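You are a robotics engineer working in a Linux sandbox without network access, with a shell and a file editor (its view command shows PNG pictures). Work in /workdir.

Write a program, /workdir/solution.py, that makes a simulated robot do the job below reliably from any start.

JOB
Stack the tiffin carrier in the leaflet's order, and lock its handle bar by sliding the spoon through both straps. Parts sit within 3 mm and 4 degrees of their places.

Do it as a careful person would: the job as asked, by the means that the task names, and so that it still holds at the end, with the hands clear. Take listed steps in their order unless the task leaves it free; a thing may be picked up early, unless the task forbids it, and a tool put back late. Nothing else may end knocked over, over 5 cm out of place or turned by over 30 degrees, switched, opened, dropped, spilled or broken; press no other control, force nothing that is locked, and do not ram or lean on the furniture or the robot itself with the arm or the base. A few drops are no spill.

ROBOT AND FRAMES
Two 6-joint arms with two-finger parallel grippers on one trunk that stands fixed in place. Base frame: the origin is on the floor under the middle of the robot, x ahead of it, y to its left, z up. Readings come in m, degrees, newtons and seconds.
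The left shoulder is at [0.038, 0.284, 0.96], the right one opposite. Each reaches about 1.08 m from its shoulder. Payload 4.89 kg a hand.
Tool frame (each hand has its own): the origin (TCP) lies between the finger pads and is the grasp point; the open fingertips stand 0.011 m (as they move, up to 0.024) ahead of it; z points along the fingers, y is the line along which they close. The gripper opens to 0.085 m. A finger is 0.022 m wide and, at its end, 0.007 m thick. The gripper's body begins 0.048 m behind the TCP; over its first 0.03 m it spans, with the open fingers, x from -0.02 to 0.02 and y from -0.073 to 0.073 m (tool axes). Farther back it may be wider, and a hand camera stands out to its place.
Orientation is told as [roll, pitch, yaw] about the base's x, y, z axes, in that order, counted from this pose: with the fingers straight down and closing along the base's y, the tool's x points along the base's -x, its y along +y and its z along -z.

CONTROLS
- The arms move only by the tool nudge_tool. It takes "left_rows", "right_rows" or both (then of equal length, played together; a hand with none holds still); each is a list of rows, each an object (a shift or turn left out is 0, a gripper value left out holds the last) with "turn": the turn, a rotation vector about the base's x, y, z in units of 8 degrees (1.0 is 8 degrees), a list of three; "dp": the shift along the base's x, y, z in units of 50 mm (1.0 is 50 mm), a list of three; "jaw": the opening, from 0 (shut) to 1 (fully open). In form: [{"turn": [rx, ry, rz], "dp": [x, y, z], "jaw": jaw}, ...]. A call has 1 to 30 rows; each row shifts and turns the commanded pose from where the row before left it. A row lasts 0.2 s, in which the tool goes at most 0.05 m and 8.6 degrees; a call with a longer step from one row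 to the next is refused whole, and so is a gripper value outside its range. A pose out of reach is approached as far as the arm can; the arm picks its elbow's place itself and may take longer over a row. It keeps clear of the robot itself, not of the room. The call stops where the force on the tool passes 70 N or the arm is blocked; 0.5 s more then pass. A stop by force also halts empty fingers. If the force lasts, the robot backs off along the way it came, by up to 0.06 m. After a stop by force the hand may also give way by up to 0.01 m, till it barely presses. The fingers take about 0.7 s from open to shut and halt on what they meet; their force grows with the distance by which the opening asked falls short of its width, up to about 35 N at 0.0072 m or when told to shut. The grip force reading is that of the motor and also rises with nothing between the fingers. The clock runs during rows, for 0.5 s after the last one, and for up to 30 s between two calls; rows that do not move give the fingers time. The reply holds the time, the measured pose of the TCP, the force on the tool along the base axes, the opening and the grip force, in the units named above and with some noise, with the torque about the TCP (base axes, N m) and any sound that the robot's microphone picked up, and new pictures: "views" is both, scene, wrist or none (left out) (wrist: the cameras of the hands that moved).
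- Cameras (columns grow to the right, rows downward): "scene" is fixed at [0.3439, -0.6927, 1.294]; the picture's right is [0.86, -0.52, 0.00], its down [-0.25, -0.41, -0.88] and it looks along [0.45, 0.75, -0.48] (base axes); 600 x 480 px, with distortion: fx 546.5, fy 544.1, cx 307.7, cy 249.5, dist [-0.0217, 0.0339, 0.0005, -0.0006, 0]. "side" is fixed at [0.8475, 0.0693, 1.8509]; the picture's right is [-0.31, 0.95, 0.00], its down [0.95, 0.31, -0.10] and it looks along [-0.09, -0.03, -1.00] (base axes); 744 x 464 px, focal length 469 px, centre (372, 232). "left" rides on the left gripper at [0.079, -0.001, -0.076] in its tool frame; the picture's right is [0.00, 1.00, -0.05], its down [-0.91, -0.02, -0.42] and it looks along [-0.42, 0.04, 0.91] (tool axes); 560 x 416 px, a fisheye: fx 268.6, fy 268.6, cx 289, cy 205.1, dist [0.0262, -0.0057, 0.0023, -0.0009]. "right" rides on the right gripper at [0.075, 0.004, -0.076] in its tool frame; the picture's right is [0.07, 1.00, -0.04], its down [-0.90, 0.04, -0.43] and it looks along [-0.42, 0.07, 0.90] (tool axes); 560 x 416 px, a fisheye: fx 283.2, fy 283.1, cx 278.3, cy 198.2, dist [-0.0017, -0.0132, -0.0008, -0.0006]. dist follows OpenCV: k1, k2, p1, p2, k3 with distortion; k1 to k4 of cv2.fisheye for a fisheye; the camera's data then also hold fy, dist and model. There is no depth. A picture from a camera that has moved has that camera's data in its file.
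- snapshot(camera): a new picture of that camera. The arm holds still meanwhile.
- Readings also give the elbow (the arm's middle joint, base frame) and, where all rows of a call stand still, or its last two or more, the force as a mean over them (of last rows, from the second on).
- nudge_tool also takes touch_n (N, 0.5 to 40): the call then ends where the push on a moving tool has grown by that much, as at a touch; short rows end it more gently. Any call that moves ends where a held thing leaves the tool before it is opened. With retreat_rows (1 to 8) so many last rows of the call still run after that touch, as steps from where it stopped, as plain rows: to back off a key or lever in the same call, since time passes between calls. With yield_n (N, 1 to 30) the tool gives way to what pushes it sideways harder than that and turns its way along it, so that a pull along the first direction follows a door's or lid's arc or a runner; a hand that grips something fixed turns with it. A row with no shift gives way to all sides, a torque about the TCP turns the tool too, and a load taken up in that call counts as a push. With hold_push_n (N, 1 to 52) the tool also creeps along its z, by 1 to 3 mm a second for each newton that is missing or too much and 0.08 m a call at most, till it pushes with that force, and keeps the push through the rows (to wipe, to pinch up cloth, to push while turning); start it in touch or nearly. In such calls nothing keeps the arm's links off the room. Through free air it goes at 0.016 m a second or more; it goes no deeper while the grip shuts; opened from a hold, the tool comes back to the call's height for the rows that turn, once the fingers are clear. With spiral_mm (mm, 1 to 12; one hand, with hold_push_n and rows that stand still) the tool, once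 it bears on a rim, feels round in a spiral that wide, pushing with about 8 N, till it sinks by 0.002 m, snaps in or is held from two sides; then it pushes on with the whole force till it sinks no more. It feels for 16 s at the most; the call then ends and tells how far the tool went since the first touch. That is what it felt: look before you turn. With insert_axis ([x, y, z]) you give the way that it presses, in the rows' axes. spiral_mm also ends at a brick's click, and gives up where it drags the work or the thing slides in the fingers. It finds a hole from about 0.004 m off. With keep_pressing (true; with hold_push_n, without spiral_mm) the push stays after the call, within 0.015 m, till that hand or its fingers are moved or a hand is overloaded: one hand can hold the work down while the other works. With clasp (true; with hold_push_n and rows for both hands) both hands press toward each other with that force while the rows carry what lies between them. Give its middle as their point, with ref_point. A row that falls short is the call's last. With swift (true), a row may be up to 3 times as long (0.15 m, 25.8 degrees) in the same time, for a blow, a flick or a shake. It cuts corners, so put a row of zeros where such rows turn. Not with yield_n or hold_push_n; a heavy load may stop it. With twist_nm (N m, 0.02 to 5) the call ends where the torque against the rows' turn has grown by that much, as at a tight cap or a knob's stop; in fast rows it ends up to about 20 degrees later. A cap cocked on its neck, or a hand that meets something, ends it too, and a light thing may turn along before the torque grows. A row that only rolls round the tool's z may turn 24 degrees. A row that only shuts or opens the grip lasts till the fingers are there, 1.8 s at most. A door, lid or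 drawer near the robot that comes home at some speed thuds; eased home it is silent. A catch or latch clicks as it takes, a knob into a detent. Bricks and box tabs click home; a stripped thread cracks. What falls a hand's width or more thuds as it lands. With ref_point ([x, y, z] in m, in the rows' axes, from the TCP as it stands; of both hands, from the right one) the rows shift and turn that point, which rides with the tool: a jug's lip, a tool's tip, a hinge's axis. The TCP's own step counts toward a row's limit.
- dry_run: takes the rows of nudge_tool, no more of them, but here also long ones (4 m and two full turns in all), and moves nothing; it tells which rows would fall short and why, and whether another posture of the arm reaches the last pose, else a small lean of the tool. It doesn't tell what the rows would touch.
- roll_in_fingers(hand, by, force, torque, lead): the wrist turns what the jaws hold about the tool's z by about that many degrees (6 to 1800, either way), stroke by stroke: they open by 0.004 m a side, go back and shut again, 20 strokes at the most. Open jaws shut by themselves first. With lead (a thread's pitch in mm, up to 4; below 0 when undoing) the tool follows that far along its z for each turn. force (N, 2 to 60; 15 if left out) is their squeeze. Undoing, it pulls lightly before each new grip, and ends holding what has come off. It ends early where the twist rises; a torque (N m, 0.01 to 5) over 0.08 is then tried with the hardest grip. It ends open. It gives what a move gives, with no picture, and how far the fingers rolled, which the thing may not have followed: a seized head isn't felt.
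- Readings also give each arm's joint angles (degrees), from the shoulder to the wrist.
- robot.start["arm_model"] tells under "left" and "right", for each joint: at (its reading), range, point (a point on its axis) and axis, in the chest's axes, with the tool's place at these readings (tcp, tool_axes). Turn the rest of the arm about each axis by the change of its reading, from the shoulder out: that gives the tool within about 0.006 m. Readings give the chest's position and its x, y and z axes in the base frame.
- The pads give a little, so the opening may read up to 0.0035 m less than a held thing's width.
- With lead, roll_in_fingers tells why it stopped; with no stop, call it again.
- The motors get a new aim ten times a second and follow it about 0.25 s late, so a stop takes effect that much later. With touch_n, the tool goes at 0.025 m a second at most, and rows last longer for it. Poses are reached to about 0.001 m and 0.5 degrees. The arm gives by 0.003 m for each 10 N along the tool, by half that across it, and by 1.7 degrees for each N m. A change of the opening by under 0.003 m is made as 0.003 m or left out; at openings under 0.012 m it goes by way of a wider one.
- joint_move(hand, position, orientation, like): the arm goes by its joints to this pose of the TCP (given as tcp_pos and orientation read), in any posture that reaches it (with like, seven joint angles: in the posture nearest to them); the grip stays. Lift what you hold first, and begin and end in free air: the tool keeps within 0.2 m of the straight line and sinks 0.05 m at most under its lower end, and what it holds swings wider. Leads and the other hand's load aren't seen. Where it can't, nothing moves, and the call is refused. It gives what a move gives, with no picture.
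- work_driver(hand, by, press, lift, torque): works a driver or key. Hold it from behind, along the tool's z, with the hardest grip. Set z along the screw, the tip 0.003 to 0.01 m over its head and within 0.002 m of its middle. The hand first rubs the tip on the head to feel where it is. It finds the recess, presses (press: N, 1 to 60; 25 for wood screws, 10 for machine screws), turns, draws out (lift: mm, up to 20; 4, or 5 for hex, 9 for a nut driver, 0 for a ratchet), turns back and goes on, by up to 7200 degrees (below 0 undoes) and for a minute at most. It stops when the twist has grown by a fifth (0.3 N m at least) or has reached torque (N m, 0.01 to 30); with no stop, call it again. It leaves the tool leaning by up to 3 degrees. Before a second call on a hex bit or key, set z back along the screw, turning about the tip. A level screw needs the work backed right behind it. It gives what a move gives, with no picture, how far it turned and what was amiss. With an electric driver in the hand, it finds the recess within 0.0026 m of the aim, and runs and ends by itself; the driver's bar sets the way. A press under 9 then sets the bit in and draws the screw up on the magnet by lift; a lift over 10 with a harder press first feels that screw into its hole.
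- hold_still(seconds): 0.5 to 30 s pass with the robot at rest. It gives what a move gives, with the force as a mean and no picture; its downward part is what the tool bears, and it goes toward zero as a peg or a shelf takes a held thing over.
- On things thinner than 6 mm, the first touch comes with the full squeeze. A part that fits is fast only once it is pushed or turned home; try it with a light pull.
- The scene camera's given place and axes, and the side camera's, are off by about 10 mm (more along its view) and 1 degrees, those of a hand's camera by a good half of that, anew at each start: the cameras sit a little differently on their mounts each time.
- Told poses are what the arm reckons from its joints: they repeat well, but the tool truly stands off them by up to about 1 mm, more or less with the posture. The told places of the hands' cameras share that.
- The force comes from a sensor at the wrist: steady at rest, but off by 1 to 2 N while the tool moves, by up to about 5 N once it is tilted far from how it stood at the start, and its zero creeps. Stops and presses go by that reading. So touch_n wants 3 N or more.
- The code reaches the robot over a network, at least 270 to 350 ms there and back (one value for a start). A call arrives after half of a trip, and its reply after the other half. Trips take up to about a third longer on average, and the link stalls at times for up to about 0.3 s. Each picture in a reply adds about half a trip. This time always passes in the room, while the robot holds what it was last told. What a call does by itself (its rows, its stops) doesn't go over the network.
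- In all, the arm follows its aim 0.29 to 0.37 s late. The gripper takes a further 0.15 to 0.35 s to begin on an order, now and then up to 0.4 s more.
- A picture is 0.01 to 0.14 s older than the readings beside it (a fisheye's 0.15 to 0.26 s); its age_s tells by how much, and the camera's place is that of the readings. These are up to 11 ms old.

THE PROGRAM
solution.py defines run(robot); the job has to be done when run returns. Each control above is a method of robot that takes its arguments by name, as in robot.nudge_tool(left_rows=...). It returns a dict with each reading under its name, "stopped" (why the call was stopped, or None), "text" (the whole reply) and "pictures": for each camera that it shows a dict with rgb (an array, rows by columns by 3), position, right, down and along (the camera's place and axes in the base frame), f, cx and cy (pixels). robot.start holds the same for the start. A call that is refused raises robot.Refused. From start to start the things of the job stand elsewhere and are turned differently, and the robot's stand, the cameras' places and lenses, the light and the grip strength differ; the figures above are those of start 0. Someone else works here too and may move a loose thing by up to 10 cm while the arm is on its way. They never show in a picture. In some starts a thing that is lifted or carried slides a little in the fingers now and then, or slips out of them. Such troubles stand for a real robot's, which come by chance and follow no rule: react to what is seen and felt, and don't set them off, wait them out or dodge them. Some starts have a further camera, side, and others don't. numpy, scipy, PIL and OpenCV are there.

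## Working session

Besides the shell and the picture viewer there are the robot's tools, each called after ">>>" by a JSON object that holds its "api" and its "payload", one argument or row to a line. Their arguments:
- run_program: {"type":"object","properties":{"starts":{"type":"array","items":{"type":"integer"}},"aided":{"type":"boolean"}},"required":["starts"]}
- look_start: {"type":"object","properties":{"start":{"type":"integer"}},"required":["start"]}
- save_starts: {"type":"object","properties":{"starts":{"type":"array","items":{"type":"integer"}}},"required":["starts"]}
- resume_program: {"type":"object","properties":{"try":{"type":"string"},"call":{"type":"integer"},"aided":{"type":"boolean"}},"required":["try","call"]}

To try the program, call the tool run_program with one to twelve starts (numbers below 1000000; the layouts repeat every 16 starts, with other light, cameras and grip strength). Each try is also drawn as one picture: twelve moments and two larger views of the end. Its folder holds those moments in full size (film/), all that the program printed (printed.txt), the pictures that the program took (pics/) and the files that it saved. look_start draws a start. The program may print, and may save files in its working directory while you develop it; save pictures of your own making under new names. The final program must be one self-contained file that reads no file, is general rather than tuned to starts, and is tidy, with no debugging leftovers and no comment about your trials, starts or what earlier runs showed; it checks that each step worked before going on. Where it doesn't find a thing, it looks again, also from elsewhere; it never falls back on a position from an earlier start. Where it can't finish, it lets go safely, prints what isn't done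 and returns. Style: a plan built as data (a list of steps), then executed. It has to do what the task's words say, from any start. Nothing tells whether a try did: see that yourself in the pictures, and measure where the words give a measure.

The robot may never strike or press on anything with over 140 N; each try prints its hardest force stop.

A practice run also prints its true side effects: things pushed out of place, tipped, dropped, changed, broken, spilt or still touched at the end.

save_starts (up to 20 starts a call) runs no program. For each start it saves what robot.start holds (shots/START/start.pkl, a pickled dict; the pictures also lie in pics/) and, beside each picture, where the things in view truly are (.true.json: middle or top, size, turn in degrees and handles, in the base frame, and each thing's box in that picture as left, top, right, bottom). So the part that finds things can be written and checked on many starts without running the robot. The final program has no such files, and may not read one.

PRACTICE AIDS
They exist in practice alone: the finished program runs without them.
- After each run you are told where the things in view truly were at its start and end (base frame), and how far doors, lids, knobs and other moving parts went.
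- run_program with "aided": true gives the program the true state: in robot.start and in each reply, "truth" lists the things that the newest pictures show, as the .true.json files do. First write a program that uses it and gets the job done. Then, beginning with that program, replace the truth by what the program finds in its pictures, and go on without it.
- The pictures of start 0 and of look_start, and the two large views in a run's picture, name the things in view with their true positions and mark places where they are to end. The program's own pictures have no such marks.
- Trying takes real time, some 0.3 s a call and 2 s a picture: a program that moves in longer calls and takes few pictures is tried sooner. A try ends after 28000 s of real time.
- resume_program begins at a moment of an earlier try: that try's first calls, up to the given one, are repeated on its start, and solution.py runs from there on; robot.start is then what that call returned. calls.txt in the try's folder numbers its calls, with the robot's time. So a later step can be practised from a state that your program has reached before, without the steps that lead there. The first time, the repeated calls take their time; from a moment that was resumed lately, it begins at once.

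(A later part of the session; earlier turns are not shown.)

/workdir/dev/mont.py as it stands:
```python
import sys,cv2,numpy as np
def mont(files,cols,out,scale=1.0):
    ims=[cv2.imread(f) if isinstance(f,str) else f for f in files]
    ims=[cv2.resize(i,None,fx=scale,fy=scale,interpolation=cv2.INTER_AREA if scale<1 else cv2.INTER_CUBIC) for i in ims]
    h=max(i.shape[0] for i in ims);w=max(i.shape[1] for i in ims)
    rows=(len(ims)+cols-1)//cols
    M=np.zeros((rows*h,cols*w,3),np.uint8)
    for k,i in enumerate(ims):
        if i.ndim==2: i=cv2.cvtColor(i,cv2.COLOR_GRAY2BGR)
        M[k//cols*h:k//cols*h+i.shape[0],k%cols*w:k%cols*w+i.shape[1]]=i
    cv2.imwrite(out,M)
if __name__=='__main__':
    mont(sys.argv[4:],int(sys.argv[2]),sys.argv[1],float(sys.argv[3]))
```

View /workdir/dev/m1.png

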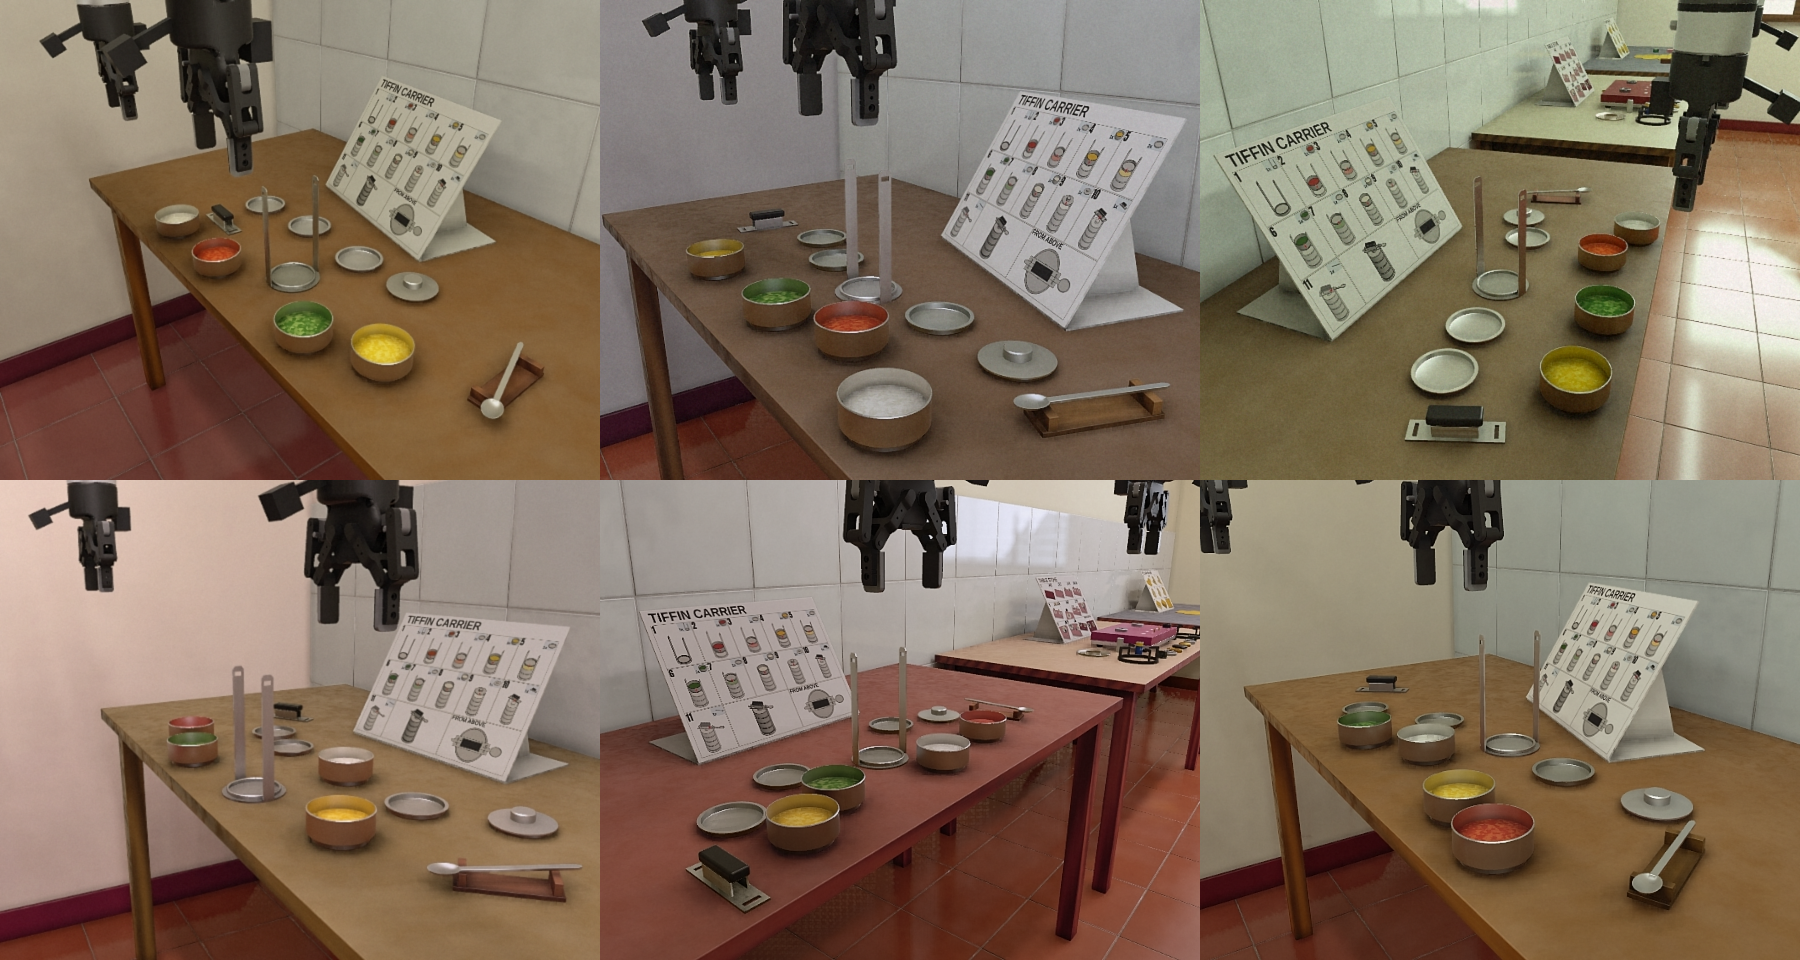

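View /workdir/dev/m2.png

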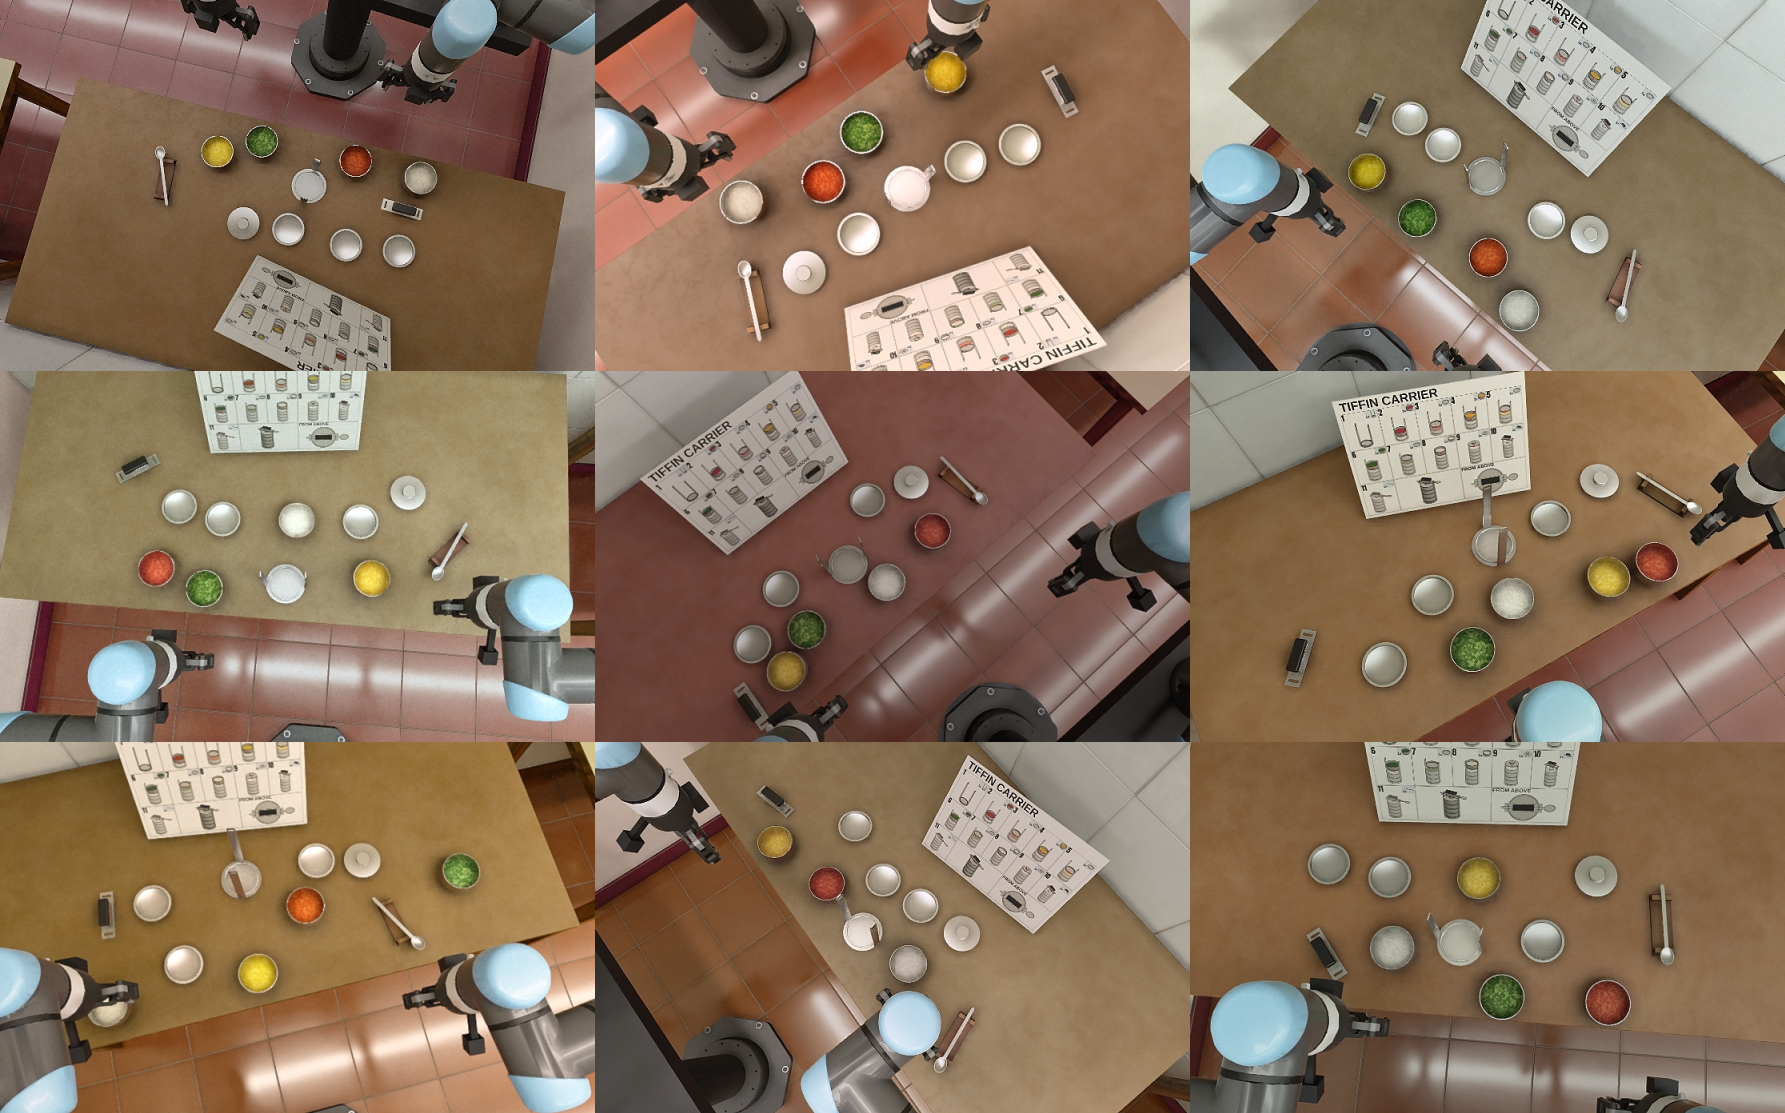

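```bash
cd /workdir; python3 dev/mont.py dev/m1.png 3 1 shots/{6,7,8,9,10,11}/pics/000_scene.png; python3 dev/mont.py dev/m2.png 3 1 shots/{12,13,14,15,16,17}/pics/000_scene.png; python3 - <<'E'
import json,pickle
for s in range(20):
    T={}
    for c in ['side','scene','left','right']:
        for x in json.load(open(f'shots/{s}/pics/000_{c}.true.json'))['things']:
            T[(x['name'],tuple(x['centre']))]=x
    print(s,' | '.join(f"{x['name'].replace('tiffin carrier ','').split()[0][:5]} {x['centre'][0]:.2f},{x['centre'][1]:.2f}"+(f" y{x['yaw']:.0f}" if x['name'].split()[-1] in('frame','bar','spoon','rest') else '') for x in T.values()), [ (x['size'],x['foot_top_z']) for x in T.values() if 'frame' in x['name']])
E
```

```text
0 frame 0.75,0.07 y179 | tomat 0.64,0.18 | divid 0.88,0.23 | lemon 0.74,-0.21 | divid 0.84,0.38 | green 0.67,-0.10 | divid 0.89,0.06 | curd 0.63,0.37 | lid 0.91,-0.07 | handl 0.73,0.35 y93 | locki 0.86,-0.34 y-153 [([0.102, 0.102, 0.195], [0.744, 0.94])]
1 frame 0.82,0.10 y-94 | tomat 0.70,-0.04 | divid 0.85,0.24 | lemon 0.66,0.31 | divid 0.89,0.36 | green 0.66,0.09 | divid 0.84,-0.05 | curd 0.63,-0.21 | lid 0.84,-0.20 | handl 0.85,0.51 y171 | locki 0.82,-0.32 y157 | woode 0.82,-0.32 y157 [([0.103, 0.103, 0.197], [0.748, 0.945])]
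2 frame 0.85,0.13 y164 | tomat 0.71,-0.03 | divid 0.83,0.27 | lemon 0.64,0.34 | divid 0.81,0.38 | green 0.65,0.16 | divid 0.88,-0.06 | curd 0.67,-0.17 | lid 0.93,-0.16 | handl 0.75,0.47 y-156 | locki 0.90,-0.31 y-151 [([0.103, 0.103, 0.198], [0.74, 0.938])]
3 frame 0.72,0.09 y-90 | tomat 0.74,0.42 | divid 0.89,0.27 | lemon 0.73,-0.13 | divid 0.92,0.39 | green 0.69,0.30 | divid 0.89,-0.10 | curd 0.88,0.07 | lid 0.97,-0.23 | handl 1.02,0.51 y-60 | locki 0.81,-0.33 y150 | woode 0.81,-0.34 y135 [([0.103, 0.103, 0.197], [0.745, 0.942])]
4 frame 0.83,0.04 y-104 | tomat 0.75,-0.18 | divid 0.88,0.21 | lemon 0.71,0.32 | divid 0.81,0.35 | green 0.75,0.22 | divid 0.93,-0.11 | curd 0.72,-0.01 | lid 0.90,-0.23 | handl 0.69,0.44 y-1 | locki 0.81,-0.34 y-177 [([0.102, 0.102, 0.196], [0.737, 0.933])]
5 frame 0.91,0.05 y166 | tomat 0.66,-0.23 | divid 0.88,0.23 | lemon 0.69,-0.12 | divid 0.80,0.40 | green 0.72,0.23 | divid 0.89,-0.11 | curd 0.77,0.09 | lid 0.92,-0.27 | handl 0.91,0.55 y138 | locki 0.79,-0.39 y-161 | woode 0.79,-0.39 y-161 [([0.107, 0.107, 0.205], [0.732, 0.936])]
6 frame 0.92,0.12 y174 | tomat 0.81,-0.03 | divid 0.72,0.29 | lemon 0.66,0.11 | divid 0.89,0.35 | green 0.82,-0.43 | divid 0.93,-0.08 | curd 0.65,0.47 | lid 0.91,-0.20 | handl 0.88,0.46 y-2 | locki 0.72,-0.25 y-148 | woode 0.73,-0.24 y-166 [([0.103, 0.103, 0.197], [0.743, 0.94])]
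7 frame 0.72,-0.03 y99 | tomat 0.73,0.12 | divid 0.86,0.05 | lemon 0.69,0.31 | divid 0.90,0.23 | green 0.67,-0.28 | divid 0.89,-0.08 | curd 0.76,-0.18 | lid 0.93,-0.20 | handl 0.77,0.44 y-80 | locki 0.73,-0.40 y-162 | woode 0.73,-0.40 y-162 [([0.106, 0.106, 0.203], [0.744, 0.947])]
8 frame 0.80,0.13 y-100 | tomat 0.70,-0.19 | divid 0.93,0.31 | lemon 0.94,0.10 | divid 0.95,0.45 | green 0.69,0.03 | divid 0.82,-0.05 | curd 0.77,0.27 | lid 0.98,-0.16 | handl 0.75,0.42 y39 | locki 0.88,-0.31 y-175 [([0.104, 0.104, 0.2], [0.75, 0.95])]
9 frame 0.83,0.06 y53 | tomat 0.70,0.34 | divid 0.86,0.25 | lemon 0.68,0.04 | divid 0.86,0.43 | green 0.68,0.17 | divid 0.85,-0.11 | curd 0.70,-0.15 | lid 0.91,-0.24 | handl 0.71,0.45 y30 | locki 0.90,-0.34 y-158 | woode 0.90,-0.34 y-158 [([0.101, 0.101, 0.195], [0.742, 0.936])]
10 frame 0.91,0.04 y-146 | tomat 0.70,-0.07 | divid 0.86,0.22 | lemon 0.65,0.25 | divid 0.88,0.41 | green 0.68,0.11 | divid 0.85,-0.13 | curd 0.69,-0.22 | lid 0.82,-0.28 | handl 0.76,0.50 y91 | locki 0.89,-0.36 y-172 [([0.106, 0.106, 0.204], [0.744, 0.948])]
11 frame 0.85,-0.06 y-23 | tomat 0.76,-0.29 | divid 0.83,0.21 | lemon 0.68,0.27 | divid 0.97,0.26 | green 0.68,0.13 | divid 0.91,-0.22 | curd 0.69,-0.06 | lid 0.90,-0.35 | handl 0.83,0.37 y104 | locki 0.86,-0.45 y174 | woode 0.86,-0.45 y174 [([0.104, 0.104, 0.199], [0.734, 0.933])]
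12 frame 0.85,-0.07 y-70 | tomat 0.74,0.04 | divid 0.88,0.06 | lemon 0.70,-0.22 | divid 0.92,0.24 | green 0.76,-0.38 | divid 0.84,-0.21 | curd 0.77,0.21 | lid 0.92,-0.38 | handl 0.74,0.37 y134 | locki 0.80,-0.52 y-158 | woode 0.80,-0.52 y-175 [([0.104, 0.104, 0.2], [0.735, 0.935])]
13 frame 0.75,0.06 y-17 | tomat 0.75,0.41 | divid 0.92,0.17 | lemon 0.80,-0.09 | divid 0.94,0.44 | green 0.71,0.23 | divid 0.95,-0.07 | curd 0.80,-0.22 | lid 0.92,-0.25 | handl 0.81,0.54 y17 | locki 0.91,-0.34 y92 | woode 0.94,-0.33 y173 [([0.1, 0.1, 0.192], [0.741, 0.933])]
14 frame 0.74,0.05 y-2 | tomat 0.70,-0.28 | divid 0.90,0.19 | lemon 0.67,0.21 | divid 0.90,0.30 | green 0.64,0.33 | divid 0.88,0.00 | curd 0.69,-0.15 | lid 0.85,-0.25 | handl 0.66,0.43 y12 | locki 0.79,-0.40 y-143 [([0.102, 0.102, 0.196], [0.736, 0.932])]
15 frame 0.85,-0.12 y42 | tomat 0.67,-0.07 | divid 0.92,0.07 | lemon 0.68,-0.38 | divid 0.84,0.24 | green 0.66,-0.20 | divid 0.86,-0.26 | curd 0.66,0.10 | lid 0.87,-0.39 | handl 0.71,0.31 y159 | locki 0.81,-0.55 y-173 [([0.105, 0.105, 0.202], [0.739, 0.941])]
16 frame 0.75,0.07 y179 | tomat 0.64,0.18 | divid 0.88,0.23 | lemon 0.74,-0.21 | divid 0.84,0.38 | green 0.67,-0.10 | divid 0.89,0.06 | curd 0.63,0.37 | lid 0.91,-0.07 | handl 0.73,0.35 y93 | locki 0.86,-0.34 y-153 [([0.102, 0.102, 0.195], [0.744, 0.94])]
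17 frame 0.82,0.10 y-94 | tomat 0.70,-0.04 | divid 0.85,0.24 | lemon 0.66,0.31 | divid 0.89,0.36 | green 0.66,0.09 | divid 0.84,-0.05 | curd 0.63,-0.21 | lid 0.84,-0.20 | handl 0.85,0.51 y171 | locki 0.82,-0.32 y157 | woode 0.82,-0.32 y157 [([0.103, 0.103, 0.197], [0.748, 0.945])]
18 frame 0.85,0.13 y164 | tomat 0.71,-0.03 | divid 0.83,0.27 | lemon 0.64,0.34 | divid 0.81,0.38 | green 0.65,0.16 | divid 0.88,-0.06 | curd 0.67,-0.17 | lid 0.93,-0.16 | handl 0.75,0.47 y-156 | locki 0.90,-0.31 y-151 [([0.103, 0.103, 0.198], [0.74, 0.938])]
19 frame 0.72,0.09 y-90 | tomat 0.74,0.42 | divid 0.89,0.27 | lemon 0.73,-0.13 | divid 0.92,0.39 | green 0.69,0.30 | divid 0.89,-0.10 | curd 0.88,0.07 | lid 0.97,-0.23 | handl 1.02,0.51 y-60 | locki 0.81,-0.33 y150 [([0.103, 0.103, 0.197], [0.745, 0.942])]
```

View /workdir/dev/m1.png

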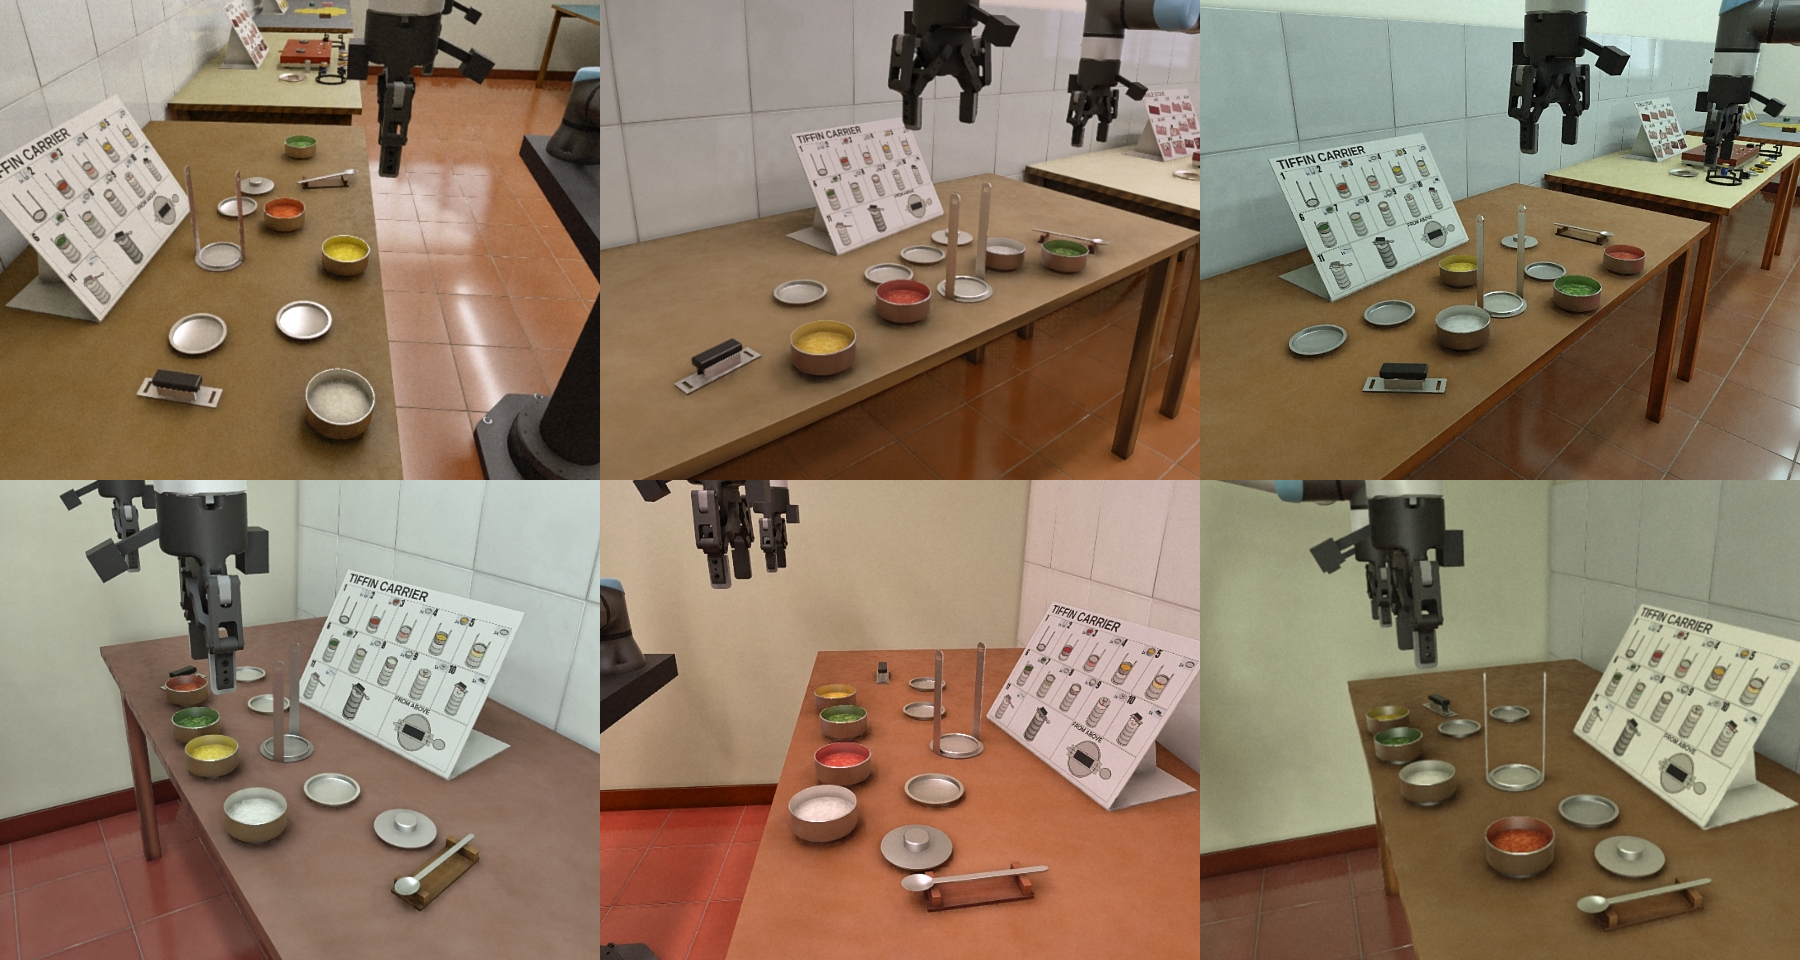

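View /workdir/dev/m2.png

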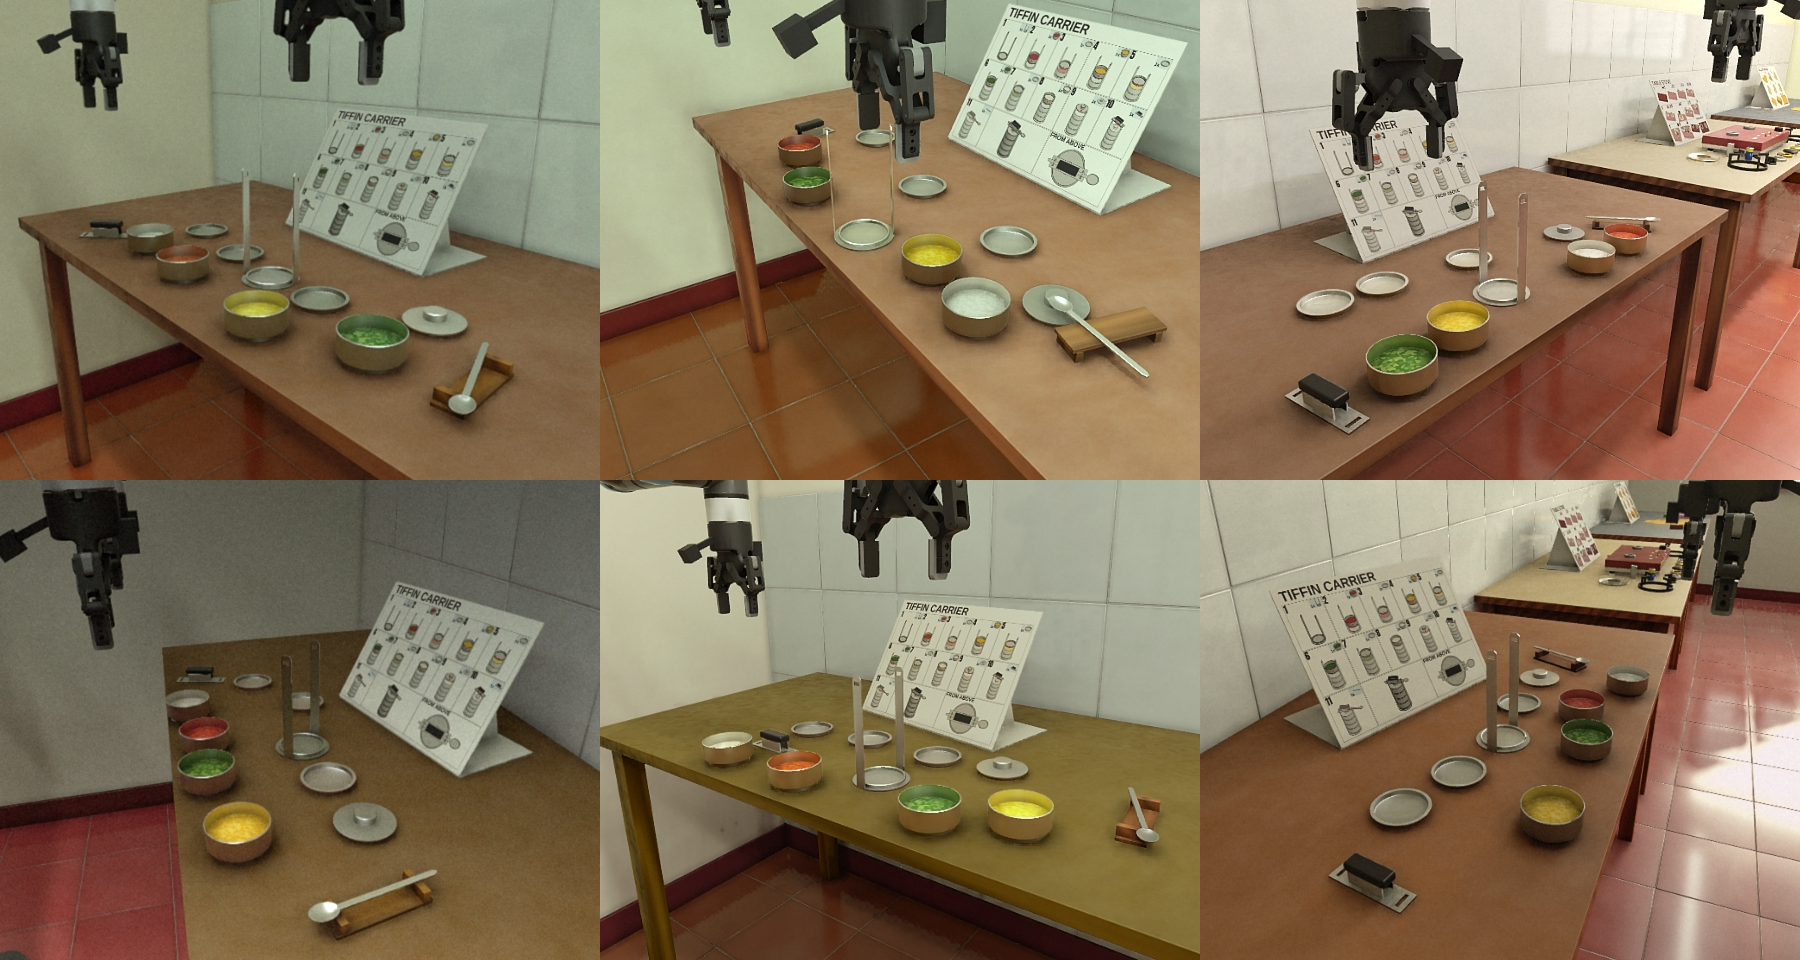

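```bash
cd /workdir; cat > dev/xlib.py <<'E'
import numpy as np, cv2, pickle, time, os
from scipy.spatial.transform import Rotation as Rot
R0=np.diag([-1.,1.,-1.])
def rpy(r=0,p=0,y=0): return Rot.from_euler('xyz',[r,p,y],degrees=True).as_matrix()@R0
class X:
    def __init__(s,robot):
        s.r=robot; s.last=robot.start; s.log=[]
    def pose(s,h): return np.array(s.last[h+'_tcp_pos']), rpy(*s.last[h+'_orientation'])
    def rows(s,h,p,R=None,jaw=None,step=0.045,ang=8.0):
        p0,Ra=s.pose(h)
        d=np.array(p)-p0
        w=np.zeros(3) if R is None else Rot.from_matrix(R@Ra.T).as_rotvec(degrees=True)
        n=int(max(1,np.ceil(np.linalg.norm(d)/step),np.ceil(np.linalg.norm(w)/ang)))
        row={'dp':list(map(float,d/n/0.05)),'turn':list(map(float,w/n/8))}
        if jaw is not None: row['jaw']=float(jaw)
        return [dict(row) for _ in range(n)]
    def go(s,h,p,R=None,jaw=None,step=0.045,ang=8.0,**kw):
        rows=s.rows(h,p,R,jaw,step,ang)
        for i in range(0,len(rows),30):
            s.last=s.r.nudge_tool(**{h+'_rows':rows[i:i+30]},**kw)
            if s.last['stopped']: break
        s.say(h,'go %s'%np.round(p,4))
        return s.last
    def say(s,h,t):
        l=s.last
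        print(t,'->t',l['time'],l[h+'_tcp_pos'],l[h+'_orientation'],'F',l[h+'_wrist_force'],'T',l[h+'_wrist_torque'],'gap',l[h+'_finger_gap'],l[h+'_gripper_force'],l['stopped'],{k:v for k,v in l.items() if 'sound' in k})
    def jaw(s,h,j):
        s.last=s.r.nudge_tool(**{h+'_rows':[{'jaw':float(j)}]}); s.say(h,'jaw %.2f'%j); return s.last
    def snap(s,h,tag=''):
        r=s.r.snapshot(camera=h); s.log.append((tag,h,r)); return r
    def save(s,name='log.pkl'): pickle.dump(s.log,open(name,'wb'))
    def look(s,h,target,dist,az,el,tag=''):
        "camera at dist from target, looking toward azimuth az, el degrees below the horizon"
        R=rpy(0,-(90-el-25-8),az)
        a=np.array([np.cos(np.radians(az))*np.cos(np.radians(el)),np.sin(np.radians(az))*np.cos(np.radians(el)),-np.sin(np.radians(el))])
        c=np.array(target)-a*dist
        p=c-R@np.array([0.078,0,-0.076])
        s.go(h,p,R); return s.snap(h,tag)
def things(r):
    T={}
    for t in r['truth']: T.setdefault(t['name'],[]).append(t)
    return T
E
cat dev/xlib.py - > solution.py <<'E'
def run(robot):
    x=X(robot)
    print(os.getcwd())
    print(robot.start['truth'])
    r=x.snap('left'); print(r.keys()); print(r['text'])
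    x.look('left',[1.13,0.11,0.88],0.28,0,25,'leaflet')
    print(x.last['text'])
    x.look('left',[1.08,0.05,0.80],0.19,0,40,'leaflet2')
    x.look('left',[1.08,0.2,0.80],0.19,0,40,'leaflet3')
    x.go('left',[0.8,0.25,1.05],rpy())
    x.go('left',[0.6,0.2,1.02],rpy())
    x.look('left',[0.70,0.074,0.93],0.14,0,10,'strap')
    x.go('left',[0.6,0.2,1.02],rpy())
    x.go('left',[0.748,0.074,0.98],rpy(0,0,-90)); x.snap('left','frametop')
    x.go('left',[0.748,0.074,0.98],rpy(0,0,0)); x.snap('left','frametop')
    x.go('left',[0.748,0.35,0.98],rpy(0,0,0)); x.snap('left','over')
    x.go('left',[0.726,0.354,0.82],rpy(0,0,0)); x.snap('left','bar')
    x.look('left',[0.726,0.354,0.76],0.15,-87,35,'barend')
    x.go('left',[0.844,0.38,0.85],rpy(0,0,0))
    x.go('left',[0.844,0.38,0.79],rpy(0,0,-60)); x.snap('left','div')
    x.look('left',[0.844,0.38,0.77],0.15,-80,15,'divside')
    x.go('left',[0.7,0.4,1.0],rpy())
    x.go('right',[0.857,-0.336,0.83],rpy(0,0,27)); x.snap('right','spoon')
    x.go('right',[0.857,-0.336,0.81],rpy(0,0,117)); x.snap('right','spoon')
    x.look('right',[0.857,-0.336,0.78],0.15,117,15,'spoonside')
    x.go('right',[0.8,-0.3,0.9],rpy(0,0,0))
    x.go('right',[0.741,-0.207,0.83],rpy(0,0,0)); x.snap('right','tier')
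    x.look('right',[0.741,-0.207,0.78],0.18,30,15,'tierside')
    x.go('right',[0.8,-0.2,0.9],rpy(0,0,0))
    x.go('right',[0.913,-0.072,0.81],rpy(0,0,60)); x.snap('right','lid')
    x.go('right',[0.8,-0.2,1.0],rpy(0,0,0))
    x.save()
E
```

```text
(no output)
```

>>> {"api": "run_program", "payload": {
  "starts": [0],
  "aided": true
}}

```text
start 0: the program ran to its end; ended at 75 s after 43 calls; force stops 0; side effects: none; picture: runs/002_start0/film.png
truly, at the start (base frame, m): tiffin carrier frame middle [0.748, 0.074, 0.842], turned 179.0 degrees; tomato rice tier middle [0.641, 0.178, 0.766], turned -81.0 degrees; divider plate middle [0.877, 0.23, 0.75], turned -90.0 degrees; lemon rice tier middle [0.741, -0.207, 0.766], turned -96.0 degrees; divider plate middle [0.844, 0.38, 0.75], turned -149.0 degrees; green beans tier middle [0.673, -0.095, 0.766], turned -20.0 degrees; divider plate middle [0.887, 0.057, 0.75], turned 178.0 degrees; curd rice tier middle [0.628, 0.368, 0.766], turned 33.0 degrees; tiffin carrier lid middle [0.913, -0.072, 0.756], turned 101.0 degrees; handle bar middle [0.726, 0.354, 0.762], turned 93.0 degrees; locking spoon middle [0.857, -0.336, 0.767], turned -153.0 degrees
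truly, at the end (base frame, m): tiffin carrier frame middle [0.748, 0.074, 0.842], turned 179.0 degrees; tomato rice tier middle [0.641, 0.178, 0.766], turned -81.0 degrees; divider plate middle [0.877, 0.23, 0.75], turned -90.0 degrees; lemon rice tier middle [0.741, -0.207, 0.766], turned -96.0 degrees; divider plate middle [0.844, 0.38, 0.75], turned -149.0 degrees; green beans tier middle [0.673, -0.095, 0.766], turned -20.0 degrees; divider plate middle [0.887, 0.057, 0.75], turned 178.0 degrees; curd rice tier middle [0.628, 0.368, 0.766], turned 33.0 degrees; tiffin carrier lid middle [0.913, -0.072, 0.756], turned 101.0 degrees; handle bar middle [0.726, 0.354, 0.762], turned 93.0 degrees; locking spoon middle [0.857, -0.336, 0.767], turned -153.0 degrees; wooden spoon rest middle [0.864, -0.335, 0.755], turned -171.0 degrees
0.074 0.98 ] ->t 21.2 [0.7488, 0.0747, 0.979] [-0.1, 0.1, -90.1] F [0.0, 0.9, 0.2] T [-0.15, 0.0, 0.0] gap 0.0851 0.0 None {}
go [0.748 0.074 0.98 ] ->t 25.1 [0.7477, 0.073, 0.9801] [0.1, -0.1, 0.0] F [0.5, 0.6, 0.2] T [-0.07, 0.07, 0.02] gap 0.0851 0.0 None {}
go [0.748 0.35  0.98 ] ->t 28.0 [0.7474, 0.3509, 0.9801] [-0.1, 0.0, -0.2] F [0.4, 0.5, 0.0] T [-0.06, 0.07, 0.0] gap 0.0851 0.0 None {}
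go [0.726 0.354 0.82 ] ->t 30.3 [0.7262, 0.354, 0.8205] [0.0, 0.1, 0.4] F [-0.1, -0.2, 0.6] T [0.02, -0.01, 0.01] gap 0.0851 0.1 None {}
go [0.7248 0.3761 0.8048] ->t 34.3 [0.7253, 0.3753, 0.8049] [0.4, -22.0, -87.2] F [-1.0, 0.1, 0.9] T [0.04, -0.15, 0.06] gap 0.0851 0.1 None {}
go [0.844 0.38  0.85 ] ->t 38.2 [0.8444, 0.3804, 0.8503] [-0.1, 0.1, 0.1] F [-0.4, 0.6, 0.5] T [-0.09, -0.07, -0.01] gap 0.0851 0.1 None {}
go [0.844 0.38  0.79 ] ->t 40.8 [0.8436, 0.3792, 0.7906] [-0.4, 0.0, -60.2] F [0.4, 0.3, 0.9] T [-0.07, 0.03, 0.01] gap 0.0851 0.1 None {}
go [0.8377 0.4155 0.8045] ->t 43.6 [0.8374, 0.4158, 0.8038] [0.1, -42.0, -79.9] F [-0.8, -0.1, 0.1] T [0.01, -0.1, 0.07] gap 0.0851 0.0 None {}
go [0.7 0.4 1. ] ->t 47.5 [0.6994, 0.4006, 1.0013] [0.2, 0.0, 0.1] F [0.5, 0.5, 0.1] T [-0.07, 0.08, 0.0] gap 0.0851 0.1 None {}
go [ 0.857 -0.336  0.83 ] ->t 50.7 [0.8567, -0.3362, 0.8304] [0.3, 0.1, 27.1] F [-0.2, 0.1, 0.6] T [-0.03, -0.02, 0.0] gap 0.0851 0.1 None {}
go [ 0.857 -0.336  0.81 ] ->t 54.6 [0.8571, -0.3364, 0.8102] [-0.5, 0.0, 116.8] F [0.1, -0.4, 0.4] T [0.04, 0.02, 0.0] gap 0.0851 0.0 None {}
go [ 0.8734 -0.3681  0.8145] ->t 57.3 [0.8734, -0.3689, 0.8143] [-0.1, -42.1, 117.1] F [-0.6, -0.8, 0.6] T [0.04, 0.0, -0.06] gap 0.0851 0.0 None {}
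go [ 0.8 -0.3  0.9] ->t 62.0 [0.7994, -0.2995, 0.9014] [0.2, -0.4, -0.1] F [0.4, -0.5, -0.1] T [0.03, 0.08, 0.0] gap 0.0851 0.1 None {}
go [ 0.741 -0.207  0.83 ] ->t 63.6 [0.741, -0.2072, 0.8297] [-0.1, 0.1, -0.1] F [0.1, 0.0, 0.9] T [0.0, 0.02, 0.01] gap 0.0851 0.1 None {}
go [ 0.6847 -0.2395  0.8223] ->t 66.5 [0.6842, -0.2396, 0.8219] [-0.1, -41.6, 30.3] F [2.4, -0.6, -0.1] T [0.07, 0.3, 0.26] gap 0.0851 0.0 None {}
go [ 0.8 -0.2  0.9] ->t 69.4 [0.8005, -0.1994, 0.8999] [-0.1, -0.1, -0.1] F [0.2, 0.0, 0.3] T [-0.06, 0.04, 0.01] gap 0.0851 0.0 None {}
go [ 0.913 -0.072  0.81 ] ->t 72.0 [0.9131, -0.0718, 0.8109] [0.0, -0.1, 60.1] F [0.0, -0.1, -0.2] T [0.01, 0.01, -0.01] gap 0.0851 0.0 None {}
go [ 0.8 -0.2  1. ] ->t 75.0 [0.8, -0.2006, 0.999] [0.2, -0.3, -0.1] F [0.2, -0.4, 0.3] T [0.05, 0.07, 0.01] gap 0.0851 0.0 None {}
```

```bash
cd /workdir; ls -R runs/002_start0 | head -100; cut -c1-400 runs/002_start0/printed.txt | head -70; cat runs/002_start0/calls.txt | cut -c1-200 | head
```

```text
runs/002_start0:
calls.txt
film
film.png
log.pkl
pics
printed.txt
solution.py

runs/002_start0/film:
00_0s.png
01_6s.png
02_11s.png
03_25s.png
04_30s.png
05_38s.png
06_44s.png
07_51s.png
08_57s.png
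09_69s.png
10_75s.png
11_75s.png

runs/002_start0/pics:
000_left.json
000_left.png
000_right.json
000_right.png
000_scene.json
000_scene.png
000_side.json
000_side.png
001_left.json
001_left.png
003_left.json
003_left.png
006_left.json
006_left.png
008_left.json
008_left.png
013_left.json
013_left.png
017_left.json
017_left.png
020_left.json
020_left.png
022_left.json
022_left.png
025_left.json
025_left.png
027_left.json
027_left.png
031_left.json
031_left.png
034_left.json
034_left.png
038_right.json
038_right.png
040_right.json
040_right.png
043_right.json
043_right.png
047_right.json
047_right.png
049_right.json
049_right.png
053_right.json
053_right.png
/workdir/runs/002_start0
[{'name': 'tiffin carrier frame', 'centre': [0.748, 0.074, 0.842], 'size': [0.102, 0.102, 0.195], 'yaw': 179.0, 'tilt': 0, 'foot_top_z': [0.744, 0.94]}, {'name': 'tomato rice tier', 'centre': [0.641, 0.178, 0.766], 'size': [0.091, 0.091, 0.044], 'yaw': -81.0, 'tilt': 0, 'foot_top_z': [0.744, 0.788]}, {'name': 'divider plate', 'centre': [0.877, 0.23, 0.75], 'size': [0.093, 0.093, 0.01], 'yaw': -90.
dict_keys(['stopped', 'text', 'taken', 'truth', 'pictures'])
taken
go [0.9827 0.11   0.9752] ->t 3.6 [0.982, 0.1092, 0.9752] [0.2, -31.8, 0.0] F [-0.5, -0.8, 1.4] T [0.08, 0.04, 0.08] gap 0.0851 0.0 None {}
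time: 3.6
left_tcp_pos: [0.982, 0.1092, 0.9752]
left_orientation: [0.2, -31.8, 0.0]
left_wrist_force: [-0.5, -0.8, 1.4]
left_wrist_torque: [0.08, 0.04, 0.08]
left_finger_gap: 0.0851
left_gripper_force: 0.0
left_joint angles: [12.4, 59.9, 0.0, 36.6, 127.6, 96.7, 10.6]
left_elbow: [0.4179, 0.3341, 1.173]
right_tcp_pos: [0.527, -0.1891, 1.1143]
right_orientation: [-0.1, 0.1, 0.1]
right_wrist_force: [0.2, -0.3, 0.1]
right_wrist_torque: [0.02, 0.01, -0.01]
right_finger_gap: 0.0851
right_gripper_force: 0.0
right_joint angles: [11.5, 1.7, 0.0, 92.4, 94.0, 90.1, 11.4]
right_elbow: [0.0712, -0.411, 1.3851]
left joints allow a turn about the tool's z of: [180.0, -160.0]
chest position: [0.0003, -0.0, 0.9599]
chest axes: [[1.0, -0.0001, 0.0], [0.0001, 1.0, 0.0001], [0.0, -0.0001, 1.0]]
go [1.0313 0.05   0.8723] ->t 5.7 [1.0039, 0.0828, 0.9268] [-0.1, -25.6, 0.1] F [-0.6, -0.3, 0.9] T [0.04, 0.01, 0.02] gap 0.0851 0.1 None {}
go [1.0313 0.2    0.8723] ->t 7.8 [1.0152, 0.1423, 0.9003] [-0.2, -21.8, 0.1] F [-0.5, -0.7, 1.3] T [0.09, -0.01, 0.03] gap 0.0851 0.0 None {}
go [0.8  0.25 1.05] ->t 10.8 [0.7996, 0.2501, 1.0493] [0.1, -0.1, 0.1] F [0.0, 0.0, 0.4] T [0.02, 0.0, 0.0] gap 0.0851 0.0 None {}
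go [0.6  0.2  1.02] ->t 12.8 [0.6001, 0.1998, 1.0195] [0.0, 0.5, -0.4] F [0.3, 0.8, -0.1] T [-0.11, 0.05, -0.01] gap 0.0851 0.0 None {}
go [0.6709 0.074  0.9595] ->t 15.1 [0.6717, 0.0737, 0.9602] [-0.1, -46.9, 0.2] F [-0.9, -1.0, 1.3] T [0.09, 0.07, 0.12] gap 0.0851 0.0 None {}
go [0.6  0.2  1.02] ->t 17.8 [0.5995, 0.2005, 1.0202] [-0.2, -0.3, 0.1] F [0.1, 0.4, 0.6] T [-0.05, 0.01, 0.0] gap 0.0851 0.1 None {}
go [0.748 0.074 0.98 ] ->t 21.2 [0.7488, 0.0747, 0.979] [-0.1, 0.1, -90.1] F [0.0, 0.9, 0.2] T [-0.15, 0.0, 0.0] gap 0.0851 0.0 None {}
go [0.748 0.074 0.98 ] ->t 25.1 [0.7477, 0.073, 0.9801] [0.1, -0.1, 0.0] F [0.5, 0.6, 0.2] T [-0.07, 0.07, 0.02] gap 0.0851 0.0 None {}
go [0.748 0.35  0.98 ] ->t 28.0 [0.7474, 0.3509, 0.9801] [-0.1, 0.0, -0.2] F [0.4, 0.5, 0.0] T [-0.06, 0.07, 0.0] gap 0.0851 0.0 None {}
go [0.726 0.354 0.82 ] ->t 30.3 [0.7262, 0.354, 0.8205] [0.0, 0.1, 0.4] F [-0.1, -0.2, 0.6] T [0.02, -0.01, 0.01] gap 0.0851 0.1 None {}
go [0.7248 0.3761 0.8048] ->t 34.3 [0.7253, 0.3753, 0.8049] [0.4, -22.0, -87.2] F [-1.0, 0.1, 0.9] T [0.04, -0.15, 0.06] gap 0.0851 0.1 None {}
go [0.844 0.38  0.85 ] ->t 38.2 [0.8444, 0.3804, 0.8503] [-0.1, 0.1, 0.1] F [-0.4, 0.6, 0.5] T [-0.09, -0.07, -0.01] gap 0.0851 0.1 None {}
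go [0.844 0.38  0.79 ] ->t 40.8 [0.8436, 0.3792, 0.7906] [-0.4, 0.0, -60.2] F [0.4, 0.3, 0.9] T [-0.07, 0.03, 0.01] gap 0.0851 0.1 None {}
go [0.8377 0.4155 0.8045] ->t 43.6 [0.8374, 0.4158, 0.8038] [0.1, -42.0, -79.9] F [-0.8, -0.1, 0.1] T [0.01, -0.1, 0.07] gap 0.0851 0.0 None {}
go [0.7 0.4 1. ] ->t 47.5 [0.6994, 0.4006, 1.0013] [0.2, 0.0, 0.1] F [0.5, 0.5, 0.1] T [-0.07, 0.08, 0.0] gap 0.0851 0.1 None {}
go [ 0.857 -0.336  0.83 ] ->t 50.7 [0.8567, -0.3362, 0.8304] [0.3, 0.1, 27.1] F [-0.2, 0.1, 0.6] T [-0.03, -0.02, 0.0] gap 0.0851 0.1 None {}
go [ 0.857 -0.336  0.81 ] ->t 54.6 [0.8571, -0.3364, 0.8102] [-0.5, 0.0, 116.8] F [0.1, -0.4, 0.4] T [0.04, 0.02, 0.0] gap 0.0851 0.0 None {}
go [ 0.8734 -0.3681  0.8145] ->t 57.3 [0.8734, -0.3689, 0.8143] [-0.1, -42.1, 117.1] F [-0.6, -0.8, 0.6] T [0.04, 0.0, -0.06] gap 0.0851 0.0 None {}
go [ 0.8 -0.3  0.9] ->t 62.0 [0.7994, -0.2995, 0.9014] [0.2, -0.4, -0.1] F [0.4, -0.5, -0.1] T [0.03, 0.08, 0.0] gap 0.0851 0.1 None {}
go [ 0.741 -0.207  0.83 ] ->t 63.6 [0.741, -0.2072, 0.8297] [-0.1, 0.1, -0.1] F [0.1, 0.0, 0.9] T [0.0, 0.02, 0.01] gap 0.0851 0.1 None {}
go [ 0.6847 -0.2395  0.8223] ->t 66.5 [0.6842, -0.2396, 0.8219] [-0.1, -41.6, 30.3] F [2.4, -0.6, -0.1] T [0.07, 0.3, 0.26] gap 0.0851 0.0 None {}
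go [ 0.8 -0.2  0.9] ->t 69.4 [0.8005, -0.1994, 0.8999] [-0.1, -0.1, -0.1] F [0.2, 0.0, 0.3] T [-0.06, 0.04, 0.01] gap 0.0851 0.0 None {}
go [ 0.913 -0.072  0.81 ] ->t 72.0 [0.9131, -0.0718, 0.8109] [0.0, -0.1, 60.1] F [0.0, -0.1, -0.2] T [0.01, 0.01, -0.01] gap 0.0851 0.0 None {}
go [ 0.8 -0.2  1. ] ->t 75.0 [0.8, -0.2006, 0.999] [0.2, -0.3, -0.1] F [0.2, -0.4, 0.3] T [0.05, 0.07, 0.01] gap 0.0851 0.0 None {}
1 0.2 s snapshot
2 3.6 s nudge_tool
3 3.9 s snapshot
4 5.7 s nudge_tool
5 6.0 s snapshot
6 7.8 s nudge_tool
7 8.2 s snapshot
8 10.8 s nudge_tool
9 12.8 s nudge_tool
10 15.1 s nudge_tool
```

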